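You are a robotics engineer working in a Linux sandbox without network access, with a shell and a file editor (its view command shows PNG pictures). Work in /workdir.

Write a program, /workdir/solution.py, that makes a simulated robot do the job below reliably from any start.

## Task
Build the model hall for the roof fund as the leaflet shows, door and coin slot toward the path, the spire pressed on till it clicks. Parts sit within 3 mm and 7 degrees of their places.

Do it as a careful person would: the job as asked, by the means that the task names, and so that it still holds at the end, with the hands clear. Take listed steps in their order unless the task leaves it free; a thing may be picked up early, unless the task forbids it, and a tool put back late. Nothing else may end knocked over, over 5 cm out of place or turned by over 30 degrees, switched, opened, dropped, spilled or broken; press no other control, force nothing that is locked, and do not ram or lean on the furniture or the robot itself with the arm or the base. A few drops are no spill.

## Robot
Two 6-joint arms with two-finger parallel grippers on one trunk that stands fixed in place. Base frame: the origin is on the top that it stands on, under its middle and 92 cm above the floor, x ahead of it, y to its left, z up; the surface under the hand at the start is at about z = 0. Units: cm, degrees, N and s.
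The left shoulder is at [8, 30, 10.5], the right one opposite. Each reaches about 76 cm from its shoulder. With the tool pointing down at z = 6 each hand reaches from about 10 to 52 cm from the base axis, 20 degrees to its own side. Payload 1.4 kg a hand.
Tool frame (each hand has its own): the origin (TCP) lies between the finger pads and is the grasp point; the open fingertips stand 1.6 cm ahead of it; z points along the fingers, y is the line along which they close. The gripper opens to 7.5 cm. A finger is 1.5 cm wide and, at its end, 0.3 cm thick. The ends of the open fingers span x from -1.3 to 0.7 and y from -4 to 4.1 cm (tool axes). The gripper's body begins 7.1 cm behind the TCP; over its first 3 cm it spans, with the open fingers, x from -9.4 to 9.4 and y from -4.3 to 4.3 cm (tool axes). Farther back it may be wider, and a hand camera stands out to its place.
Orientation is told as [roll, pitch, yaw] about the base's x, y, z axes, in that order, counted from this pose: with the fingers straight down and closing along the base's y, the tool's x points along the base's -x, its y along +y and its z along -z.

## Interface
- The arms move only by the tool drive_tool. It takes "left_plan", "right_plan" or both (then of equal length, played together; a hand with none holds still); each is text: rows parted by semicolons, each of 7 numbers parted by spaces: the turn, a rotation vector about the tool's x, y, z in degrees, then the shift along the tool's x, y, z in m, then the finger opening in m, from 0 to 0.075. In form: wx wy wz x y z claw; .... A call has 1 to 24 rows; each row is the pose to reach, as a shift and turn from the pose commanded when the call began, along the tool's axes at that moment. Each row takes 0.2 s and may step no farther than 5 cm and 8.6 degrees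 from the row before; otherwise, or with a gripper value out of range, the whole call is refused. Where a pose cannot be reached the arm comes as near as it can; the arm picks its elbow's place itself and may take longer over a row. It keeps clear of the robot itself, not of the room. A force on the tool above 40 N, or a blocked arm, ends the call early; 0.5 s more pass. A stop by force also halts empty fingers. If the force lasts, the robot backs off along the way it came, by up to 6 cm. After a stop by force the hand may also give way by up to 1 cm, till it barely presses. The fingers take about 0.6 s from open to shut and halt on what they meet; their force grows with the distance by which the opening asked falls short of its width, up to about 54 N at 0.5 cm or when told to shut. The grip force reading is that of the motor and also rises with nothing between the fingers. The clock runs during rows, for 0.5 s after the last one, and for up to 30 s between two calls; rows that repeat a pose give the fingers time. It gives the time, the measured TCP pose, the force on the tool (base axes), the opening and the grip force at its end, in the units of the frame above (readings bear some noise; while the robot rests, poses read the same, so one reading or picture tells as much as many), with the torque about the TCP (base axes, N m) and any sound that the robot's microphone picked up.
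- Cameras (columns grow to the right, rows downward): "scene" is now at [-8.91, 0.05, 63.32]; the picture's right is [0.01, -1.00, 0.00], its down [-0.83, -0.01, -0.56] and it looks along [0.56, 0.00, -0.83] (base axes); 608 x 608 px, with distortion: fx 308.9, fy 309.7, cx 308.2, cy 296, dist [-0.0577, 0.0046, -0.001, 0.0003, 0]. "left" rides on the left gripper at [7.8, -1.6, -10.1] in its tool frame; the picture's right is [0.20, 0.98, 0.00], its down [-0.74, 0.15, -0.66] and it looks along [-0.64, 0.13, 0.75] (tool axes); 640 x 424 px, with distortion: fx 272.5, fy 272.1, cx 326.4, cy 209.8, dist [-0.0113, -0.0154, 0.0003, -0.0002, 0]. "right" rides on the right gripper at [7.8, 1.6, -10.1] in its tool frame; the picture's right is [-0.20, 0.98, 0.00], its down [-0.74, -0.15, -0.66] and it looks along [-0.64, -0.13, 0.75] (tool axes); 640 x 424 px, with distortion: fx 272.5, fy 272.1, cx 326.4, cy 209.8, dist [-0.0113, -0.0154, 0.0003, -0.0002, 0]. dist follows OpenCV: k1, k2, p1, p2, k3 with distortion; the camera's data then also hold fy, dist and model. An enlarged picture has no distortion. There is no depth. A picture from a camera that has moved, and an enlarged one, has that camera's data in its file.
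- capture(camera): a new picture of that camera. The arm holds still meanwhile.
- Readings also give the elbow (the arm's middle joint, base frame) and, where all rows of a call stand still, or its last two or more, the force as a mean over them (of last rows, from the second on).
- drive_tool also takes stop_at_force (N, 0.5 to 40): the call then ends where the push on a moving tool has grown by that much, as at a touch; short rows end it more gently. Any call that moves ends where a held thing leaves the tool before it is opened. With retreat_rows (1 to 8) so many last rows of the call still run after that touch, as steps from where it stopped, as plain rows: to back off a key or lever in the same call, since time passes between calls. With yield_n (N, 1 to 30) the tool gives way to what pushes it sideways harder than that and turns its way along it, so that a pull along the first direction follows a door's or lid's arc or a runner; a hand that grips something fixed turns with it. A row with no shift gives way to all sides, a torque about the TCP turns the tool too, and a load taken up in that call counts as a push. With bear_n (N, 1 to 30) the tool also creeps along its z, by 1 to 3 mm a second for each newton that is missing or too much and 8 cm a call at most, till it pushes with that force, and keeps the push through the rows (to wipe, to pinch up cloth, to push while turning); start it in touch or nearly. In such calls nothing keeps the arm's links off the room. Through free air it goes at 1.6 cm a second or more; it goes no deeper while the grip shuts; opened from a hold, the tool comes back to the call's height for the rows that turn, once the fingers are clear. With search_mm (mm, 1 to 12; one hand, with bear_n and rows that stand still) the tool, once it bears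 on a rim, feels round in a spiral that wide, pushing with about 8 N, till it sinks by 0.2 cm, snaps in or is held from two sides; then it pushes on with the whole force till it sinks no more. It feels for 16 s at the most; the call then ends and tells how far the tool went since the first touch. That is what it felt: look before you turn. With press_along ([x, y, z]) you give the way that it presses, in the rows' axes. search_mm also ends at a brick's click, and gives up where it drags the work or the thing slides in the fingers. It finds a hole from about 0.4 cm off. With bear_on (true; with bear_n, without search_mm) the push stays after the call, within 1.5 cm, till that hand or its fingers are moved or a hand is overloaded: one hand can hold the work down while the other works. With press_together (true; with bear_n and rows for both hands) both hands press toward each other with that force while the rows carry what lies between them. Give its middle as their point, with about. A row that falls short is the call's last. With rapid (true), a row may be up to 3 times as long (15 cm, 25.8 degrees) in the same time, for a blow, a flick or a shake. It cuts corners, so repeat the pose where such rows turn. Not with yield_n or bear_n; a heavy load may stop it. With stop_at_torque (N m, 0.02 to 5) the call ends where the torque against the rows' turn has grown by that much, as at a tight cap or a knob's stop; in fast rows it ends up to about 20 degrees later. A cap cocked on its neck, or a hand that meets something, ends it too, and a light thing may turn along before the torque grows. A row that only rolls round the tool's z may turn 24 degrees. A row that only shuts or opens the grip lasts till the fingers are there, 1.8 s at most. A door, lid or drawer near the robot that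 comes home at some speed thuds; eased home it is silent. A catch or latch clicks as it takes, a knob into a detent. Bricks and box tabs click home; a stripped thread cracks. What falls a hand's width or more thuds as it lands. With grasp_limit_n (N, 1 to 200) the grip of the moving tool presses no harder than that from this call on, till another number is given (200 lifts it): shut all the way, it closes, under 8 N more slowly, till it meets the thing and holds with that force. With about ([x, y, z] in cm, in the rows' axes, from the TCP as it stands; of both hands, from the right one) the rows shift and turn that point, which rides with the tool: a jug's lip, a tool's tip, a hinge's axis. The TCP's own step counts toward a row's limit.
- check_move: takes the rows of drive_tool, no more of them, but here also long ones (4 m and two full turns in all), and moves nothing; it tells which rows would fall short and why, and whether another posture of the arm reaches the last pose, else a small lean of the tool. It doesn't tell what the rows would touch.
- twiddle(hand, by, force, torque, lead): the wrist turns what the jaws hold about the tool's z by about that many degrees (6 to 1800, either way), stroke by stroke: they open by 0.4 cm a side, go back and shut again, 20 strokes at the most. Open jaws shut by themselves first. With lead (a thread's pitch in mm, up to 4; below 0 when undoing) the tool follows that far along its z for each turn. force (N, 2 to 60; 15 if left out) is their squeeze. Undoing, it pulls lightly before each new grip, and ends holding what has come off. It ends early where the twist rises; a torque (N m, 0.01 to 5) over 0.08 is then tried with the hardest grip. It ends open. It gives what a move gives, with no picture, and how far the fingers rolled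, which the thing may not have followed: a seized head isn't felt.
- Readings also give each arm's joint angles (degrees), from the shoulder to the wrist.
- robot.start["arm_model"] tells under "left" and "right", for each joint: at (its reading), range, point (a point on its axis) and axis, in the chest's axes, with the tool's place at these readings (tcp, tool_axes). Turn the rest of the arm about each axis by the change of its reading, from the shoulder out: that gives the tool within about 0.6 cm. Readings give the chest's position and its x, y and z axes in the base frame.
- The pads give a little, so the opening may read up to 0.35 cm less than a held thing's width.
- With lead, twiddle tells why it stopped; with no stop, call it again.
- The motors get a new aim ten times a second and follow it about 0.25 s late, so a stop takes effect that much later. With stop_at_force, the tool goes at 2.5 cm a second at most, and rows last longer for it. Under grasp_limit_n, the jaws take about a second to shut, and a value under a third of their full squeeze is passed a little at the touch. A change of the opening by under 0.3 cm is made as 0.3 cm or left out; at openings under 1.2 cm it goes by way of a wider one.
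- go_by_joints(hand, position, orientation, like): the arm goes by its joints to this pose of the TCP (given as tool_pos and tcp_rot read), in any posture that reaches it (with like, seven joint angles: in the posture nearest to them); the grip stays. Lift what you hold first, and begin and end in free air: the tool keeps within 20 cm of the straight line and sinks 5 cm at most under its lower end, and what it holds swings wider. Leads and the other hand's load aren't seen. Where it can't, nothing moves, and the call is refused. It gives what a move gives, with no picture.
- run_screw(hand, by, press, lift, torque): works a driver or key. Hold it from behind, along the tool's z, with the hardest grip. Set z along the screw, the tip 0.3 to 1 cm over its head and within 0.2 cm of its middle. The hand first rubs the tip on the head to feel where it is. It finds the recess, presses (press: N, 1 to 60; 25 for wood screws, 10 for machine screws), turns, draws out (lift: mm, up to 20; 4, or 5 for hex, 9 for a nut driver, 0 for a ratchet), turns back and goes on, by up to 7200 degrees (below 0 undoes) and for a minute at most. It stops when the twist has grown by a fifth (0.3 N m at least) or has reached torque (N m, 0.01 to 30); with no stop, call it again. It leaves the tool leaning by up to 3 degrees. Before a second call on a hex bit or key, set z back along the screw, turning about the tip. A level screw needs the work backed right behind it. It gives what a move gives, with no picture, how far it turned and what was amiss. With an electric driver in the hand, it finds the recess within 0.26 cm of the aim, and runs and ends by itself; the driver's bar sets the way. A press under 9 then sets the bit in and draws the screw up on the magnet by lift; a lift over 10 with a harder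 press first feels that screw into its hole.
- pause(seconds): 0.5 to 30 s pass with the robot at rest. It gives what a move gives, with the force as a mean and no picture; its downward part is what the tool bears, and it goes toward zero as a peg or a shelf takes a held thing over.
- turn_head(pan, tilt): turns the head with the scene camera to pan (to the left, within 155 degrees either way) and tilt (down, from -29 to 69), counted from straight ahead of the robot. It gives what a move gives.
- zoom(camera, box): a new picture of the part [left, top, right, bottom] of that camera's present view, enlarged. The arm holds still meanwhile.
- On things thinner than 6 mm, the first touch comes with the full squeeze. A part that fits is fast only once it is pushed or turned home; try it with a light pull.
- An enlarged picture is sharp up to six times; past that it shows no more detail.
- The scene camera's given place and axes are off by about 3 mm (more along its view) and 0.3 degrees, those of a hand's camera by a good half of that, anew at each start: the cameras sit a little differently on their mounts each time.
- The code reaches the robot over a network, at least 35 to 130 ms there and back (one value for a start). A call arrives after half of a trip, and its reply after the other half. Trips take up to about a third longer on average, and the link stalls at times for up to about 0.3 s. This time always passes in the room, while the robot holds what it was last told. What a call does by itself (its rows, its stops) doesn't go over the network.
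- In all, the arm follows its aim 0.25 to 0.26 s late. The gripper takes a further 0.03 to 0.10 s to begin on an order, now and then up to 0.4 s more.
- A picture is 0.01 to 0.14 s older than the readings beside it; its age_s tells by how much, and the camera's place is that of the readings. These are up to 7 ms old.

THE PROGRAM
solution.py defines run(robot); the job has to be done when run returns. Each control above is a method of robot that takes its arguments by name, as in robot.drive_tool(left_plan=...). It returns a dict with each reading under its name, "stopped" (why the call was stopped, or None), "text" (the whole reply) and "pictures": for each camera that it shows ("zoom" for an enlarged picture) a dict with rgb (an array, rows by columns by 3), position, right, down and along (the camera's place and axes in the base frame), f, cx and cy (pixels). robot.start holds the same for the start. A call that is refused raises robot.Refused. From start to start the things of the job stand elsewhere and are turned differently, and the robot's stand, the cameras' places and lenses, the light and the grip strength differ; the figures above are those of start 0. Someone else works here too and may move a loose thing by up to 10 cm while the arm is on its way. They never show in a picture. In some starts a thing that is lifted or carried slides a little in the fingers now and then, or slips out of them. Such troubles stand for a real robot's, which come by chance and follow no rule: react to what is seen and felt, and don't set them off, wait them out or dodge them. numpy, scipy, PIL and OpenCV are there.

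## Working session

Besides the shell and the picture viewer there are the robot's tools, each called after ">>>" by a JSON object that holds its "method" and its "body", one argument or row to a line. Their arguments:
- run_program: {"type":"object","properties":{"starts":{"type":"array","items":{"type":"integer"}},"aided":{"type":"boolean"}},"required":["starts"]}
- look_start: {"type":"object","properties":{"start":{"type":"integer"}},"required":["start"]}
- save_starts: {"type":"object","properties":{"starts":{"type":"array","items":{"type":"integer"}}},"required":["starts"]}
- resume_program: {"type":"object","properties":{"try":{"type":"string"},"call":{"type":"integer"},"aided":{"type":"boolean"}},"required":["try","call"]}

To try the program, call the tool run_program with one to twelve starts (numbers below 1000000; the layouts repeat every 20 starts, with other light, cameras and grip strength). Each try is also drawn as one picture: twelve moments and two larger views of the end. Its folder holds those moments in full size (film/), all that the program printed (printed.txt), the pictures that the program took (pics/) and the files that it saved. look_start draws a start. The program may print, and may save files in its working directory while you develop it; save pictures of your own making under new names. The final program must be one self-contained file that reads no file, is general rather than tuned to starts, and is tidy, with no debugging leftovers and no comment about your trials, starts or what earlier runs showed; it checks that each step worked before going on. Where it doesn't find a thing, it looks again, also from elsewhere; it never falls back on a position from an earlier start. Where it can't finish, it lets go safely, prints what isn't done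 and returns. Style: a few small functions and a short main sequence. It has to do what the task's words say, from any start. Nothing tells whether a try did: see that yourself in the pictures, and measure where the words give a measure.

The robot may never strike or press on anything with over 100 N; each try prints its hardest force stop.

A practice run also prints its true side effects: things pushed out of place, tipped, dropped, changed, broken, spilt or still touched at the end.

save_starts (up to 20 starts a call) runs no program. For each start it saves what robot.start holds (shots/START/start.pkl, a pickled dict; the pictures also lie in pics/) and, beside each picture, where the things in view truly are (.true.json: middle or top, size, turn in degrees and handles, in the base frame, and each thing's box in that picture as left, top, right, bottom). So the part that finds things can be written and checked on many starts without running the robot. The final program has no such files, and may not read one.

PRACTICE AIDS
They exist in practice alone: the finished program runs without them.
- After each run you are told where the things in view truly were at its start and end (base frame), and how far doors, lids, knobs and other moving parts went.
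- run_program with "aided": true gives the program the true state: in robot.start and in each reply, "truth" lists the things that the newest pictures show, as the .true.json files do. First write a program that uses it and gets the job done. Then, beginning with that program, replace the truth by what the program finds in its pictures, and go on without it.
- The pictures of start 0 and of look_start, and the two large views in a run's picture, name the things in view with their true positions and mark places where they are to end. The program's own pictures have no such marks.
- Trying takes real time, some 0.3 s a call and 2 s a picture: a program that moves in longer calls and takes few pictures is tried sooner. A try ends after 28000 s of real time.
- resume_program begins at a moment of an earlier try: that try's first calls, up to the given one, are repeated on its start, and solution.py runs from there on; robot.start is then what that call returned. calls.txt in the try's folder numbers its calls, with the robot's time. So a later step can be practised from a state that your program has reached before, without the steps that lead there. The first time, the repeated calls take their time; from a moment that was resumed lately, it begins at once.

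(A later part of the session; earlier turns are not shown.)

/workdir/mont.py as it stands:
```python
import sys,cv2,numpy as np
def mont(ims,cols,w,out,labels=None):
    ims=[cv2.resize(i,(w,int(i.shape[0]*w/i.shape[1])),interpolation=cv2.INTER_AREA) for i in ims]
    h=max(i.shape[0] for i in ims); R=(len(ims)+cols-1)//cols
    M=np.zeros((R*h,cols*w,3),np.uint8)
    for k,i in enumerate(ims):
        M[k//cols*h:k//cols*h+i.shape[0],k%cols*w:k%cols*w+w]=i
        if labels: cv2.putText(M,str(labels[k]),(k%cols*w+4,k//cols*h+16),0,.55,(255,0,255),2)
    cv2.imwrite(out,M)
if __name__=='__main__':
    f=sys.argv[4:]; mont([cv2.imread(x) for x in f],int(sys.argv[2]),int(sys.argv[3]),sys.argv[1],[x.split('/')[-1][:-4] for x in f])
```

View /workdir/pics/m.png

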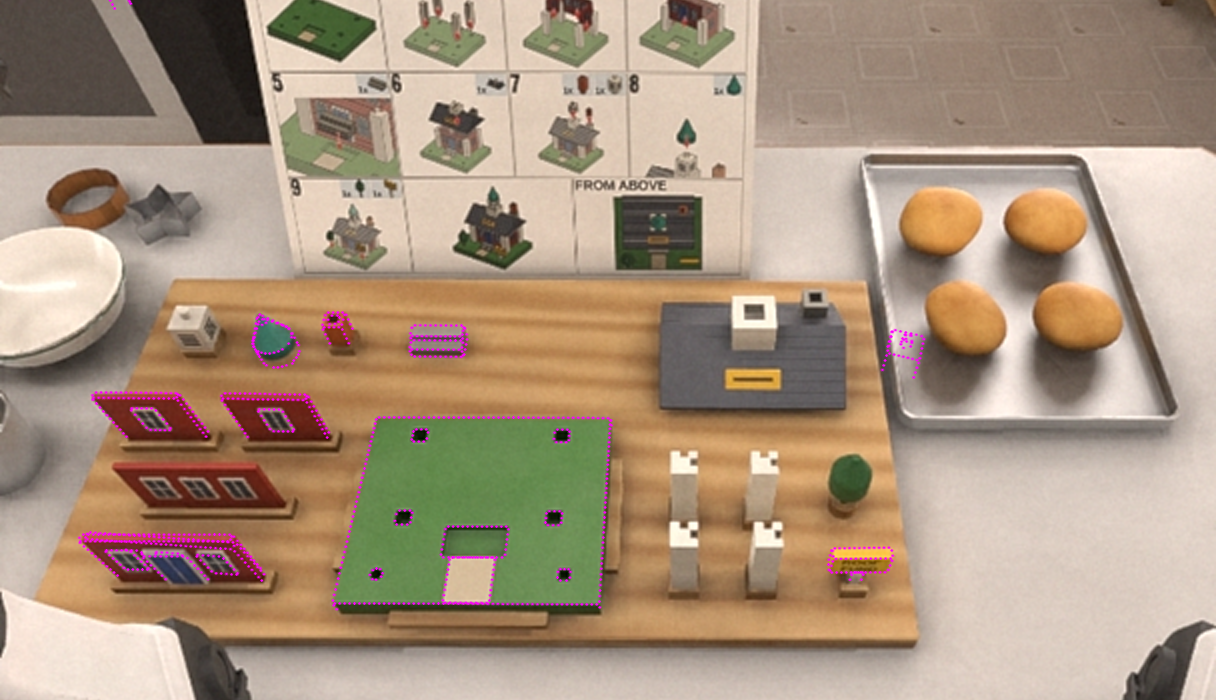

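```bash
cd /workdir; ls; ls runs; wc -l src/*.py; cat src/a_base.py src/b_shape.py src/c_parts.py
```

```text
an1.py
an2.py
an4.py
an5.py
bundle.py
dev.py
exp2.py
exp3.py
exp4.py
exp5.py
kin.py
meas.py
mont.py
pics
poses.pkl
rect.py
runs
shots
solution.py
src
start0
tab.py
tfind.py
002_start1
003_start6
004_start6
005_start0
006_start7
007_start0
008_start1
008_start11
008_start4
008_start9
   52 src/a_base.py
   85 src/b_shape.py
  103 src/c_parts.py
  186 src/d_vision.py
   85 src/e_arm.py
   69 src/f_find.py
  580 total
"""Builds the model hall: finds each part, aligns it by the hand camera, and sets it in."""
import itertools

import cv2
import numpy as np
from scipy.spatial import ConvexHull
from scipy.spatial.transform import Rotation

DEG = np.pi / 180
inv = np.linalg.inv
norm = np.linalg.norm


class Trouble(Exception):
    """A step that did not work."""


# ---------------------------------------------------------------- poses (4 x 4, cm)

def frame(place=(0, 0, 0), turn=np.eye(3)):
    pose = np.eye(4)
    pose[:3, :3], pose[:3, 3] = turn, place
    return pose


def rot(vector):
    return Rotation.from_rotvec(vector).as_matrix()


def upright(x, y, z, yaw=0.0):
    return frame((x, y, z), rot((0, 0, yaw * DEG)))


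def apply(pose, points):
    return np.asarray(points, float) @ pose[:3, :3].T + pose[:3, 3]


def twist(step, centre):
    """The motion that turns by step[3:] about centre and shifts by step[:3]."""
    turn = rot(step[3:])
    return frame(centre - turn @ centre + step[:3], turn)


def offset(pose, goal):
    """Shift and rotation vector, in base axes, that lead from pose to goal."""
    turn = Rotation.from_matrix(goal[:3, :3] @ pose[:3, :3].T).as_rotvec()
    return np.r_[goal[:3, 3] - pose[:3, 3], turn]


def unit(vectors):
    return vectors / np.maximum(norm(vectors, axis=-1, keepdims=True), 1e-9)


# ---------------------------------------------------------------- shapes

def rect(x, y, along_x, along_y):
    return [(x + i * along_x / 2, y + j * along_y / 2) for i, j in ((-1, -1), (1, -1), (1, 1), (-1, 1))]


def circle(x, y, radius, sides=20):
    return [(x + radius * np.cos(a), y + radius * np.sin(a)) for a in np.arange(sides) * 2 * np.pi / sides]


def level(outline, z):
    return [(x, y, z) for x, y in outline]


class Shape:
    """Edges to look for in pictures, and convex solids that hide things and stand in the way."""

    def __init__(self, sunk=0.0):
        self.edges, self.solids, self.cones, self.corners = [], [], [], []
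        self.sunk = sunk

    def loop(self, points):
        self.edges += list(zip(points, points[1:] + points[:1]))
        return self

    def solid(self, points):
        self.solids.append(np.unique(ConvexHull(points).equations.round(5), axis=0))
        self.corners.append(np.array(points, float))
        return self

    def cage(self, one, other):
        self.edges += list(zip(one, other))
        return self.loop(one).loop(other)

    def block(self, one, other):
        return self.cage(one, other).solid(one + other)

    def box(self, outline, low, high):
        return self.block(level(outline, low), level(outline, high))

    def lathe(self, profile):
        """A round body from (radius, height) pairs."""
        for radius, z in profile:
            self.loop(level(circle(0, 0, radius * 1.004, 28), z))
        for (r0, z0), (r1, z1) in zip(profile, profile[1:]):
            self.cones.append((r0, z0, r1, z1))
            self.solid(level(circle(0, 0, r0, 14), z0) + level(circle(0, 0, r1, 14), z1))
        return self

    def lines(self, eye):
        """The edges, with the outlines that round bodies have when seen from eye."""
        lines = list(self.edges)
        for r0, z0, r1, z1 in self.cones:
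            reach = (r0 + (r1 - r0) * (eye[2] - z0) / (z1 - z0)) / norm(eye[:2])
            for side in (-1, 1):
                a = np.arctan2(eye[1], eye[0]) + side * np.arccos(np.clip(reach, -1, 1))
                tall = abs(reach) < 1
                lines.append([(r * np.cos(a), r * np.sin(a), z) for r, z in ((r0, z0), (r1, z1) if tall else (r0, z0))])
        return np.array(lines, float).reshape(-1, 2, 3)


class Thing:
    def __init__(self, kind, shape, pose):
        self.kind, self.shape, self.pose = kind, shape, pose
        self.held = False


def hidden(points, eye, things):
    """Which points the things hide from the eye."""
    covered = np.zeros(len(points), bool)
    for thing in things:
        back = inv(thing.pose)
        start, end = apply(back, points), apply(back, eye)
        for planes in thing.shape.solids:
            here = start @ planes[:, :3].T + planes[:, 3] + 0.012
            there = planes[:, :3] @ end + planes[:, 3] + 0.012
            near = np.flatnonzero(~((here > 0) & (there > 0)).any(1))
            here = here[near]
            cross = here / np.where(here == there, 1e-9, here - there)
            enter = np.where(here > 0, cross, 0).max(1)
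            leave = np.where(there > 0, cross, 1).min(1)
            covered[near[leave > enter]] = True
    return covered


# ---------------------------------------------------------------- the kit (cm; z up from each part's foot)

HOUSE_X, POST_X, POST_Y = 2.5, 3.6, 5.5


def plate_shape(hole=1.15, px=3.6, py=5.5, hx=2.5, rx=-3.05, rw=2.45, rl=4.56, sx=-5.6, sy=6.6, sh=0.873, th=0.44, p0=-4.28, p1=-7.73, pw=3.22):
    shape = Shape(sunk=0.8).box(rect(0, 0, 15.6, 18.4), 0, 2)
    for x, y in rect(hx, 0, 2 * px, 2 * py):
        shape.loop(level(rect(x, y, hole, hole), 2))
    for outline in (rect(rx, 0, rw, rl), rect((p0 + p1) / 2, 0, p0 - p1, pw), rect(sx, -sy, sh, sh), circle(sx, sy, th)):
        shape.loop(level(outline, 2))
    return shape


def post_shape(a=0.893, g=0.307, d=0.396, peg=1.0, foot=1.5, top=8.0):
    outline = [(-a, -a), (-g, -a), (-g, -d), (g, -d), (g, -a), (a, -a), (a, -g), (d, -g), (d, g), (a, g), (a, a), (-a, a)]
    shape = Shape(sunk=foot + 0.1).cage(level(outline, foot), level(outline, top)).box(rect(0, 0, peg, peg), 0, foot)
    for x0, x1, y0, y1 in ((-a, -g, -a, a), (-a, a, g, a), (-a, d, -d, a), (g, a, -a, -g)):
        shape.solid(list(itertools.product((x0, x1), (y0, y1), (foot, top))))
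    return shape


def wall_shape(length, windows, door=False, t=0.49, h=6.49, w0=2.3, w1=5.25, ww=1.85, wx=0.28, dw=3.0, dh=4.9, dx=0.55):
    shape = Shape(sunk=1.0).box(rect(0, 0, t, length), 0, h)
    for x, y in itertools.product((-wx, wx), windows):
        shape.loop([(x, u, v) for u, v in rect(y, (w0 + w1) / 2, ww, w1 - w0)])
    if door:
        shape.box(rect(-(dx + t / 2) / 2, 0, dx - t / 2, dw), 0.5, dh)
    return shape


def roof_shape(hw=5.6, hl=7.49, e0=0.86, e1=1.22, ridge=4.83, s=3.387, sh=1.68, top=6.4, cx=2.6, cy=-5.2, c=1.98, ch=1.08, ct=5.22,
               y0=-3.04, y1=-4.37, yl=4.4):
    gable = [(-hw, e0), (hw, e0), (hw, e1), (0, ridge), (-hw, e1)]
    shape = Shape(sunk=0.5).block(*([(x, y, z) for x, z in gable] for y in (-hl, hl)))
    shape.box(rect(0, 0, s, s), 3, top).loop(level(rect(0, 0, sh, sh), top))
    shape.box(rect(cx, cy, c, c), 2, ct).loop(level(rect(cx, cy, ch, ch), ct))
    return shape.loop([(x, y, ridge + x * (ridge - e1) / hw + 0.03) for x, y in rect((y0 + y1) / 2, 0, y0 - y1, yl)])


def tower_shape(a=2.585, foot=1.2, top=3.73, peg=1.5, pin=0.4, tip=4.7):
    shape = Shape(sunk=foot + 0.1).box(rect(0, 0, peg, peg), 0, foot).box(rect(0, 0, a, a), foot, top)
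    return shape.lathe([(pin, top), (pin, tip - 0.12), (pin - 0.12, tip)])


def chimney_shape(a=1.587, foot=1.2, top=3.57, peg=0.9, flue=0.9):
    shape = Shape(sunk=foot + 0.1).box(rect(0, 0, peg, peg), 0, foot).box(rect(0, 0, a, a), foot, top)
    return shape.loop(level(rect(0, 0, flue, flue), top))


def step_shape(w=2.2, l=4.4, low=0.97, top=1.52, x=-0.09):
    side = [(-w / 2, 0), (w / 2, 0), (w / 2, top), (x, top), (x, low), (-w / 2, low)]
    shape = Shape().cage(*([(u, y, z) for u, z in side] for y in (-l / 2, l / 2)))
    for x0, z in ((-w / 2, low), (x, top)):
        shape.solid(list(itertools.product((x0, w / 2), (-l / 2, l / 2), (0, z))))
    return shape


def sign_shape(t=0.8, l=4.0, low=3.2, top=5.32, stem=0.8):
    return Shape(sunk=1.6).box(rect(0, 0, stem, stem), 0, low).box(rect(0, 0, t, l), low, top)


def tree_shape(stem=0.4, low=3.35, r0=1.5, r1=1.5, mid=5.12, r2=0.3, top=7.16):
    return Shape(sunk=1.6).lathe([(stem, 0), (stem, low)]).lathe([(r0, low), (r1, mid), (r2, top)])


def spire_shape(r=1.6, low=1.0, r1=1.6, tip=0.13, top=4.0):
    return Shape().lathe([(r, 0), (r, low)]).lathe([(r1, low), (tip, top)])


def finger_shape(width, grow=0.0):
    shape = Shape()
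    for side in (-1, 1):
        sections = ((1.6, 0.5, 0.3), (-7.0, 1.9, 2.6))
        shape.solid([(x * (half + grow), side * (width / 2 + y), z + grow) for z, half, thick in sections
                     for x in (-1, 1) for y in (-grow, thick + grow)])
    return shape.solid(list(itertools.product((-2.4, 2.4), (-5.5, 5.5), (-10, -7))))


class Kind:
    """period: the turn after which the part looks the same; standing: how freely it stands."""

    def __init__(self, shape, colour, period, lean=0.3):
        self.shape, self.colour, self.period = shape, colour, period
        self.standing = np.array([0.5, 0.5, 0.02, 0.3 * DEG, lean * DEG, 10 * DEG])


KINDS = {
    "plate": Kind(plate_shape(), "lawn", 360),
    "roof": Kind(roof_shape(), "slate", 360),
    "door wall": Kind(wall_shape(10.1, (-3.1, 3.1), True, ww=1.7), "red", 360, lean=3),
    "long wall": Kind(wall_shape(10.1, (-2.85, 0, 2.85)), "red", 180, lean=2),
    "short wall": Kind(wall_shape(6.3, (0,)), "red", 180, lean=2),
    "post": Kind(post_shape(), "white", 360),
    "tower": Kind(tower_shape(), "white", 90),
    "step": Kind(step_shape(), "grey", 360),
    "chimney": Kind(chimney_shape(), "orange", 90),
    "spire": Kind(spire_shape(), "teal", 1),
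    "tree": Kind(tree_shape(), "leaf", 1),
    "sign": Kind(sign_shape(), "yellow", 180),
}
```

```bash
cd /workdir; cat src/d_vision.py src/e_arm.py src/f_find.py; cat dev.py
```

```text
# ---------------------------------------------------------------- fitting shapes to pictures

class View:
    """A picture without distortion, and the pose of its camera."""

    def __init__(self, picture):
        self.f, self.centre = picture["f"], np.array([picture["cx"], picture["cy"]]) - 0.5
        self.rgb = np.ascontiguousarray(picture["rgb"], np.uint8)
        self.size = np.array(self.rgb.shape[1::-1])
        if picture.get("dist") is not None:
            matrix = lambda fy: np.array([[self.f, 0, self.centre[0]], [0, fy, self.centre[1]], [0, 0, 1]])
            maps = cv2.initUndistortRectifyMap(matrix(picture["fy"]), np.array(picture["dist"], float), None,
                                               matrix(self.f), tuple(map(int, self.size)), cv2.CV_32FC1)
            self.rgb = cv2.remap(self.rgb, *maps, cv2.INTER_CUBIC, borderMode=cv2.BORDER_REPLICATE)
        self.image = cv2.GaussianBlur(self.rgb.astype(np.float32), (0, 0), 0.8)
        self.image *= 130 / self.image.mean()
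        axes = np.array([picture["right"], picture["down"], picture["along"]]).T
        self.pose = frame(picture["position"], Rotation.from_matrix(axes).as_matrix())

    def project(self, points):
        local = apply(inv(self.pose), points)
        return self.centre + self.f * local[..., :2] / np.maximum(local[..., 2:], 0.5)

    def shows(self, pixels, margin=3):
        return ((pixels >= margin) & (pixels <= self.size - 1 - margin)).all(-1)

    def ray(self, pixel):
        return self.pose[:3, :3] @ np.r_[(np.asarray(pixel) - self.centre) / self.f, 1]


def read_pixels(image, pixels):
    flat = pixels.reshape(len(pixels), -1, 2).astype(np.float32)
    values = cv2.remap(image, flat[..., 0], flat[..., 1], cv2.INTER_LINEAR, borderMode=cv2.BORDER_REPLICATE)
    return values.reshape(pixels.shape[:-1] + image.shape[2:])


def edge_points(view, things, others, spacing=6):
    """Points on the edges of the things that the view should show, and the edges' directions."""
    eye, points, directions = view.pose[:3, 3], [], []
    for thing in things:
        lines = thing.shape.lines(apply(inv(thing.pose), eye))
        ends = view.project(apply(thing.pose, lines))
        share = np.minimum(norm(ends[:, 1] - ends[:, 0], axis=1), 900) / spacing
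        counts = np.floor(share + np.arange(len(share)) * 0.618 % 1).astype(int)
        line = np.repeat(np.arange(len(lines)), counts)
        part = (np.arange(len(line)) - np.repeat(np.cumsum(counts) - counts, counts) + 0.5) / counts[line]
        run = lines[line, 1] - lines[line, 0]
        local = lines[line, 0] + run * part[:, None]
        keep = view.shows(view.project(apply(thing.pose, local))) & (thing.held | (local[:, 2] >= thing.shape.sunk))
        points.append(apply(thing.pose, local[keep]))
        directions.append(unit(run[keep]) @ thing.pose[:3, :3].T)
    points, directions = np.vstack(points), np.vstack(directions)
    seen = ~hidden(points, eye, set(things) | set(others))
    return points[seen], directions[seen]


def image_normals(view, points, directions):
    pixels = view.project(points)
    tangents = unit(view.project(points + 0.02 * directions) - pixels)
    return pixels, tangents[:, ::-1] * (1, -1)


class Edges:
    """For each edge point, the colour steps that the picture has across it."""

    def __init__(self, view, things, others, reach):
        self.view = view
        self.points, directions = edge_points(view, things, others)
        self.pixels, self.normals = image_normals(view, self.points, directions)
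        self.steps = self.strength = np.zeros((0, 2 * reach + 1))
        if not len(self.points):
            return
        across, along = np.arange(-reach - 2, reach + 3), np.array([-2.0, -1, 0, 1, 2])
        grid = (self.pixels[:, None, None] + across[:, None, None] * self.normals[:, None, None]
                + along[:, None] * (self.normals[:, ::-1] * (1, -1))[:, None, None])
        profile = read_pixels(view.image, grid).mean(2)
        slope = norm(profile[:, 2:] - profile[:, :-2], axis=2) / 2
        before, peak, after = slope[:, :-2], slope[:, 1:-1], slope[:, 2:]
        self.steps = across[2:-2] + (after - before) / np.maximum(2 * (2 * peak - before - after), 1e-6)
        nearby = cv2.dilate(peak, np.ones((1, 9), np.uint8))
        is_step = (peak > before) & (peak >= after) & (peak > 0.35 * nearby)
        self.strength = is_step * np.clip((peak - 2) / 10, 0, 1)

    def errors(self, move, scale):
        """Each point's distance from its likeliest step after the move, and how much that counts."""
        moved = ((self.view.project(apply(move, self.points)) - self.pixels) * self.normals).sum(1)
        gaps = np.where(self.strength > 0, self.steps - moved[:, None], 0)
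        weights = self.strength / (1 + (gaps / scale) ** 2) ** 2
        rows, best = np.arange(len(gaps)), weights.argmax(1)
        return gaps[rows, best], weights[rows, best]

    def jacobian(self, move, centre):
        points = apply(move, self.points)
        local = apply(inv(self.view.pose), points)
        slant = -(self.normals * local[:, :2]).sum(1) / local[:, 2]
        shift = self.view.f / local[:, 2:] * np.c_[self.normals, slant] @ self.view.pose[:3, :3].T
        return np.c_[shift, np.cross(points - centre, shift)]


def fit(views, things, others, about, spread, reaches=(8, 4, 2), moved=np.eye(4)):
    """The rigid motion of the things that lays their edges on those of the pictures.

    spread is the doubt (cm, radians) along the axes of the pose about; moved is a first guess.
    Returns the motion and the share of the edge points that were found."""
    axes = np.kron(np.eye(2), about[:3, :3])
    stiffness = axes @ np.diag(np.asarray(spread, float) ** -2) @ axes.T
    rest = [other for other in others if other not in things]
    found = 0.0
    for reach in reaches:
        copies = [copy_of(thing, moved @ thing.pose) for thing in things]
        edges, move = [Edges(view, copies, rest, reach + 1) for view in views], np.eye(4)
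        for scale in np.geomspace(reach, max(reach / 3, 0.9), 5):
            pose = move @ moved @ about
            matrix, pull = stiffness.copy(), stiffness @ offset(pose, about)
            for one in edges:
                gaps, weights = one.errors(move, scale)
                rows = one.jacobian(move, pose[:3, 3])
                weighted = rows.T * weights / (1.5 * scale) ** 2
                matrix += weighted @ rows
                pull += weighted @ gaps
            move = twist(np.linalg.solve(matrix, pull), pose[:3, 3]) @ move
        moved = move @ moved
        weights = np.concatenate([one.errors(move, 2.0)[1] for one in edges])
        found = (weights > 0.25).sum() / (len(weights) + 5)
    return moved, found


def copy_of(thing, pose):
    copy = Thing(thing.kind, thing.shape, pose)
    copy.held = thing.held
    return copy


def edge_maps(view, blur):
    """For eight directions, how much the picture has an edge with that normal near each pixel."""
    dx, dy = (cv2.Sobel(view.image, cv2.CV_32F, *order, scale=1 / 8) for order in ((1, 0), (0, 1)))
    xx, yy, xy = (dx * dx).sum(2), (dy * dy).sum(2), (dx * dy).sum(2)
    strength = np.clip((np.sqrt(xx + yy) - 2.5) / 10, 0, 1) / (xx + yy + 1e-3)
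    maps = [strength * ((xx - yy) * np.cos(a) + 2 * xy * np.sin(a)) for a in np.arange(8) * np.pi / 4]
    return np.array([cv2.GaussianBlur(np.maximum(m, -0.2).astype(np.float32), (0, 0), blur) for m in maps])


def best_shift(view, maps, points, directions, reach, stride=2):
    """The shift in pixels that lays the edge points best on the edge maps, and its score."""
    pixels, normals = image_normals(view, points, directions)
    bins = np.round(np.arctan2(normals[:, 1], normals[:, 0]) * 8 / np.pi).astype(int) % 8
    shifts = np.arange(-reach, reach + 1, stride)
    columns, rows = (np.clip(np.round(pixels[:, k, None]).astype(int) + shifts, 0, view.size[k] - 1) for k in (0, 1))
    score = maps[bins[:, None, None], rows[:, :, None], columns[:, None, :]].mean(0)
    row, column = np.unravel_index(score.argmax(), score.shape)
    return np.array([shifts[column], shifts[row]]), score[row, column]


def register(view, things, others, doubt):
    """Corrects the camera's pose, which may be off by doubt degrees, by things whose places are known."""
    points, directions = edge_points(view, things, others, spacing=8)
    if len(points) < 12:
        return 0.0
    maps, about, guesses = edge_maps(view, 1.5), view.pose, []
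    middle = np.median(points, axis=0)
    axis = unit(middle - about[:3, 3])
    rolls = np.arange(-int(doubt / 2), int(doubt / 2) + 1) * 2 * DEG
    for roll, depth in itertools.product(rolls, (-0.8, 0, 0.8)):
        move = twist(np.r_[axis * depth, axis * roll], middle)
        shift, score = best_shift(view, maps, apply(move, points), directions @ move[:3, :3].T,
                                  int(view.f * doubt * DEG) + 8)
        aside = np.cross(axis, unit(view.ray(view.project(middle) + shift)))
        guesses.append((score, twist(np.r_[0, 0, 0, aside], about[:3, 3]) @ move))
    guesses.sort(key=lambda guess: -guess[0])
    spread = [1.0] * 3 + [doubt * DEG] * 3
    best, found = np.eye(4), -1.0
    for _, guess in guesses[:3]:
        riders = [copy_of(o, o.pose) if o.held else copy_of(o, guess @ o.pose) for o in others if o not in things]
        move, share = fit([view], things, riders, about, spread, (7, 4, 2), guess)
        if share > found:
            best, found = move, share
    view.pose = inv(best) @ view.pose
    return found


def agreement(views, things, others):
    """How well the pictures show the things' edges where they should be, from 0 to 1."""
    weights = np.concatenate([Edges(view, things, others, 3).errors(np.eye(4), 2.0)[1] for view in views])
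    return weights.sum() / (len(weights) + 5)


# ---------------------------------------------------------------- the arms

DOWN = np.diag([-1.0, 1.0, -1.0])
JOINTS = [0, 1, 3, 4, 5, 6]
PLAY = np.array([0.5, 1.3, 1.1, 1.1, 0.7, 0.7]) * DEG


def tool_turn(yaw, lean):
    """The tool's axes, turned by yaw and with the fingers leaning away from the camera."""
    return rot((0, 0, yaw * DEG)) @ rot((0, -lean * DEG, 0)) @ DOWN


class Arm:
    """One arm: its joints as commanded, as read, and as they truly are (read + error)."""

    def __init__(self, robot, side):
        self.robot, self.side = robot, side
        model, chest = robot.start["arm_model"][side], np.array(robot.start["chest position"])
        self.home, self.limits = np.radians(model["at"])[JOINTS], np.radians(model["range"])[JOINTS]
        self.pivots, self.axes = np.array(model["point"])[JOINTS] + chest, unit(np.array(model["axis"])[JOINTS])
        self.home_pose = frame(model["tcp"] + chest, Rotation.from_matrix(np.transpose(model["tool_axes"])).as_matrix())
        self.error, self.opening = np.zeros(6), 7.5
        self.note(robot.start)
        self.command = self.joints.copy()
        self.mount = inv(self.forward(self.joints)[0]) @ View(robot.start["pictures"][side]).pose

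    def forward(self, joints):
        """The tool's pose and its Jacobian."""
        pose, axes, pivots = np.eye(4), [], []
        for turn, axis, pivot in zip(rot(self.axes * (joints - self.home)[:, None]), self.axes, self.pivots):
            axes.append(pose[:3, :3] @ axis)
            pivots.append(apply(pose, pivot))
            pose = pose @ frame(pivot - turn @ pivot, turn)
        pose = pose @ self.home_pose
        return pose, np.c_[np.cross(axes, pose[:3, 3] - pivots), axes].T

    def solve(self, goal, joints):
        """The joint angles for a tool pose, or None."""
        for _ in range(25):
            pose, jacobian = self.forward(joints)
            miss = offset(pose, goal)
            if np.abs(miss).max() < 1e-4:
                return joints
            step = np.linalg.lstsq(jacobian, miss, rcond=1e-6)[0]
            joints = joints + step * min(1, 0.5 / np.abs(step).max())
        return None

    def note(self, reply):
        """Takes in the readings; the finer pose reading sharpens those of the joints."""
        value = lambda name: reply[f"{self.side}_{name}"]
        joints = np.radians(value("joint angles"))[JOINTS]
        read = frame(value("tool_pos"), Rotation.from_euler("xyz", value("tcp_rot"), degrees=True).as_matrix() @ DOWN)
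        pose, jacobian = self.forward(joints)
        weights = np.repeat([1 / 0.008, 1 / (0.04 * DEG), 1 / (0.04 * DEG)], [3, 3, 6])
        rows, miss = np.r_[jacobian, np.eye(6)], np.r_[offset(pose, read), np.zeros(6)]
        self.joints = joints + np.linalg.lstsq(rows * weights[:, None], miss * weights, rcond=None)[0]
        self.width, self.force, self.reply = value("width"), np.array(value("contact_force")), reply

    @property
    def pose(self):
        return self.forward(self.joints + self.error)[0]

    def drive(self, path, opening=None, **options):
        """Commands a list of joint angles, one per row."""
        self.opening = self.opening if opening is None else opening
        for first in range(0, len(path), 24):
            back, rows = inv(self.forward(self.command)[0]), []
            for joints in path[first:first + 24]:
                step = offset(np.eye(4), back @ self.forward(joints)[0])
                rows.append(" ".join(f"{v:.6f}" for v in np.r_[step[3:] / DEG, step[:3] / 100, self.opening / 100]))
                self.command = joints
            self.note(self.robot.drive_tool(**{f"{self.side}_plan": ";".join(rows)}, **options))
            if self.reply["stopped"]:
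                return False
        return True

    def go_by_joints(self, joints):
        """Commands joint angles outright, so that the commanded pose is known again."""
        pose = self.forward(joints)[0]
        angles = Rotation.from_matrix(pose[:3, :3] @ DOWN).as_euler("xyz", degrees=True)
        self.note(self.robot.go_by_joints(hand=self.side, position=pose[:3, 3].tolist(), orientation=angles.tolist(),
                                          like=np.insert(joints / DEG, 2, 0).tolist()))
        self.command = joints


# ---------------------------------------------------------------- finding parts in the head camera

# hue (degrees), its tolerance, and the ranges of saturation and of brightness against the board's
COLOURS = {"lawn": (112, 35, (0.22, 1), (0.3, 2)), "leaf": (130, 30, (0.25, 1), (0.1, 0.8)),
           "teal": (172, 20, (0.25, 1), (0.15, 2)), "red": (0, 12, (0.42, 1), (0.25, 2)),
           "orange": (17, 8, (0.58, 1), (0.4, 2)), "yellow": (48, 9, (0.62, 1), (0.55, 2)),
           "slate": (225, 45, (0.08, 0.6), (0.2, 0.85)), "white": (0, 180, (0, 0.24), (0.7, 3)),
           "grey": (0, 180, (0, 0.24), (0.35, 1.15)), "wood": (32, 12, (0.27, 0.75), (0.55, 2))}


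def colour_mask(view, name):
    hue, saturation, value = np.moveaxis(cv2.cvtColor(view.image / 255, cv2.COLOR_RGB2HSV), 2, 0)
    wood = (np.abs(hue - 32) < 12) & (saturation > 0.3)
    value = value / (np.median(value[wood]) if wood.mean() > 0.03 else 0.65)
    middle, tolerance, (low, high), (dark, bright) = COLOURS[name]
    return ((np.abs((hue - middle + 180) % 360 - 180) <= tolerance) & (saturation >= low) & (saturation <= high)
            & (value >= dark) & (value <= bright)).astype(np.float32)


def silhouette(view, thing):
    mask = np.zeros(view.size[::-1], np.uint8)
    for corners in thing.shape.corners:
        if thing.held or corners[:, 2].max() > thing.shape.sunk:
            pixels = view.project(apply(thing.pose, corners))
            cv2.fillConvexPoly(mask, cv2.convexHull(np.round(pixels).astype(np.int32)), 1)
    return mask


def on_plane(view, pixel, z):
    ray = view.ray(pixel)
    return view.pose[:3, 3] + ray * (z - view.pose[2, 3]) / ray[2]


def colour_spots(view, mask, size, count):
    """The pixels about which most of a patch of that size has the colour, and least of its surroundings."""
    density = cv2.GaussianBlur(mask, (0, 0), size / 4) - 0.7 * cv2.GaussianBlur(mask, (0, 0), size)
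    spots = []
    while len(spots) < count and density.max() > 0.1:
        row, column = np.unravel_index(density.argmax(), density.shape)
        spots.append(np.array([column, row], float))
        cv2.circle(density, (int(column), int(row)), int(size * 0.6), 0, -1)
    return spots


def candidates(view, kind, ground, allowed):
    """Standing poses of that kind of part that the view supports, as (score, thing), the best first."""
    shape, colour = KINDS[kind].shape, colour_mask(view, KINDS[kind].colour)
    extent = np.ptp(np.vstack(shape.corners), axis=0)
    scale = view.f / norm(on_plane(view, view.size / 2, ground) - view.pose[:3, 3])
    size = scale * np.sqrt(extent[1] * max(extent[0], 0.7 * extent[2]))
    maps, results = edge_maps(view, 1.3), []
    for spot in colour_spots(view, colour * allowed, size, 14):
        x, y, _ = on_plane(view, spot, ground + 0.6 * extent[2])
        guesses = []
        for yaw in np.arange(0, KINDS[kind].period, 150 / max(extent[1] * scale / 4, 10)):
            thing = Thing(kind, shape, upright(x, y, ground, yaw))
            points, directions = edge_points(view, [thing], [], spacing=max(3, size / 12))
            if len(points) > 12:
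                shift, score = best_shift(view, maps, points, directions, int(size * 0.3) + 4)
                middle = np.array([x, y, ground + extent[2] / 2])
                thing.pose[:2, 3] = on_plane(view, view.project(middle) + shift, middle[2])[:2]
                guesses.append((score, thing))
        for _, thing in sorted(guesses, key=lambda guess: -guess[0])[:3]:
            thing.pose = fit([view], [thing], [], thing.pose, KINDS[kind].standing, (4, 2))[0] @ thing.pose
            filled = colour[silhouette(view, thing) > 0].sum() / (silhouette(view, thing).sum() + 1)
            results.append((agreement([view], [thing], []) * min(1, filled / 0.6), thing))
    return sorted(results, key=lambda result: -result[0])

import glob,pickle,sys,json,time
exec(''.join(open(f).read() for f in sorted(glob.glob('/workdir/src/[a-h]_*.py'))))
from mont import mont
np.set_printoptions(precision=3,suppress=True,linewidth=200)
def overlay(view,things,others=(),z=1,solids=()):
    im=cv2.resize(view.rgb[...,::-1],None,fx=z,fy=z,interpolation=cv2.INTER_CUBIC)
    P,D=edge_points(view,things,others,spacing=5/z)
    for u in view.project(P): cv2.circle(im,tuple(np.round(((u+.5)*z-.5)*16).astype(int)),12,(255,0,255),-1,cv2.LINE_AA,4)
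    for t in solids:
        for c in t.shape.corners:
            u=(view.project(apply(t.pose,c))+.5)*z-.5
            cv2.polylines(im,[cv2.convexHull(np.clip(u,-3000,3000).astype(np.int32))],True,(0,255,255),1,cv2.LINE_AA)
    return im
def read_pose(r,h): return frame(r[h+'_tool_pos'],Rotation.from_euler('xyz',r[h+'_tcp_rot'],degrees=True).as_matrix()@np.diag([-1.,1,-1]))
def fmt(d): return np.r_[d[:3],d[3:]/DEG].round(2)
```

```bash
cd /workdir; cat exp5.py; cat tfind.py; cat mont.py
```

```text
import pickle
def run(robot):
    for side,s in (('left',1),('right',-1)):
        a=Arm(robot,side)
        q=a.joints.copy(); q[1]-=20*DEG
        a.go_by_joints(q)
        q=np.radians([-25,-15,85,60,90,0]); a.go_by_joints(q); print(a.reply['text'])
    robot.turn_head(pan=0,tilt=55)
    p=robot.capture(camera='scene')['pictures']['scene']; v=View(p)
    out=[p]
    from PIL import Image
    for y in (-24,0,24):
        c=v.project([33,5.2+y,4]); h=v.f*17/70
        out.append(robot.zoom(camera='scene',box=[int(x) for x in np.r_[c-h,c+h]])['pictures']['zoom'])
    c=v.project([33,5.2,4]); h=v.f*44/70
    out.append(robot.zoom(camera='scene',box=[int(x) for x in np.clip(np.r_[c-h,c+h],0,608)])['pictures']['zoom'])
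    pickle.dump(out,open('log.pkl','wb'))
from dev import *
for st in (1,4,9,11):
    P=pickle.load(open(f'runs/008_start{st}/log.pkl','rb')); v=View(P[-1]); print(st,v.f)
    allT=[]
    for k in KINDS:
        t=time.time(); r=candidates(v,k,2.0,1); out=[]
        for s,th in r:
            if all(norm(th.pose[:2,3]-o.pose[:2,3])>1.5 for _,o in out): out.append((s,th))
        n={'post':4,'short wall':2}.get(k,1); allT+=[o for _,o in out[:n]]
        print(' %-10s %.1fs'%(k,time.time()-t),' '.join('%.2f(%.1f,%.1f,%.0f)'%(s,*o.pose[:2,3],np.arctan2(o.pose[1,0],o.pose[0,0])/DEG) for s,o in out[:n+2]))
    if st==11: cv2.imwrite('pics/m.png',overlay(v,allT,allT,2)[200:900])
import sys,cv2,numpy as np
def mont(ims,cols,w,out,labels=None):
    ims=[cv2.resize(i,(w,int(i.shape[0]*w/i.shape[1])),interpolation=cv2.INTER_AREA) for i in ims]
    h=max(i.shape[0] for i in ims); R=(len(ims)+cols-1)//cols
    M=np.zeros((R*h,cols*w,3),np.uint8)
    for k,i in enumerate(ims):
        M[k//cols*h:k//cols*h+i.shape[0],k%cols*w:k%cols*w+w]=i
        if labels: cv2.putText(M,str(labels[k]),(k%cols*w+4,k//cols*h+16),0,.55,(255,0,255),2)
    cv2.imwrite(out,M)
if __name__=='__main__':
    f=sys.argv[4:]; mont([cv2.imread(x) for x in f],int(sys.argv[2]),int(sys.argv[3]),sys.argv[1],[x.split('/')[-1][:-4] for x in f])
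```

```bash
cd /workdir; ls start0/pics runs/008_start11 runs/008_start11/pics runs/003_start6/pics; cat > /tmp/v.py <<'E'
from dev import *
ims=[]
for st in (1,11):
    P=pickle.load(open(f'runs/008_start{st}/log.pkl','rb'))
    ims+= [p['rgb'][...,::-1].copy() for p in (P[0],P[-1],P[2])]
mont(ims,3,560,'pics/m.png')
E
PYTHONPATH=. python3 /tmp/v.py
```

```text
runs/003_start6/pics:
000_left.json
000_left.png
000_right.json
000_right.png
000_scene.json
000_scene.png
002_scene.json
002_scene.png
003_zoom.json
003_zoom.png
004_zoom.json
004_zoom.png
005_zoom.json
005_zoom.png
006_zoom.json
006_zoom.png
007_zoom.json
007_zoom.png
008_zoom.json
008_zoom.png
009_zoom.json
009_zoom.png
010_zoom.json
010_zoom.png
011_zoom.json
011_zoom.png
012_zoom.json
012_zoom.png
013_zoom.json
013_zoom.png
014_zoom.json
014_zoom.png

runs/008_start11:
calls.txt
film
film.png
log.pkl
pics
printed.txt
solution.py

runs/008_start11/pics:
000_left.json
000_left.png
000_right.json
000_right.png
000_scene.json
000_scene.png
007_scene.json
007_scene.png
008_zoom.json
008_zoom.png
009_zoom.json
009_zoom.png
010_zoom.json
010_zoom.png
011_zoom.json
011_zoom.png

start0/pics:
000_left.json
000_left.png
000_right.json
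000_right.png
000_scene.json
000_scene.pngTraceback (most recent call last):
  File "/tmp/v.py", line 1, in <module>
    from dev import *
  File "/workdir/dev.py", line 2, in <module>
    exec(''.join(open(f).read() for f in sorted(glob.glob('/workdir/src/[a-h]_*.py'))))
    ~~~~^^^^^^^^^^^^^^^^^^^^^^^^^^^^^^^^^^^^^^^^^^^^^^^^^^^^^^^^^^^^^^^^^^^^^^^^^^^^^^^
  File "<string>", line 4, in <module>
ModuleNotFoundError: No module named 'cv2'
```

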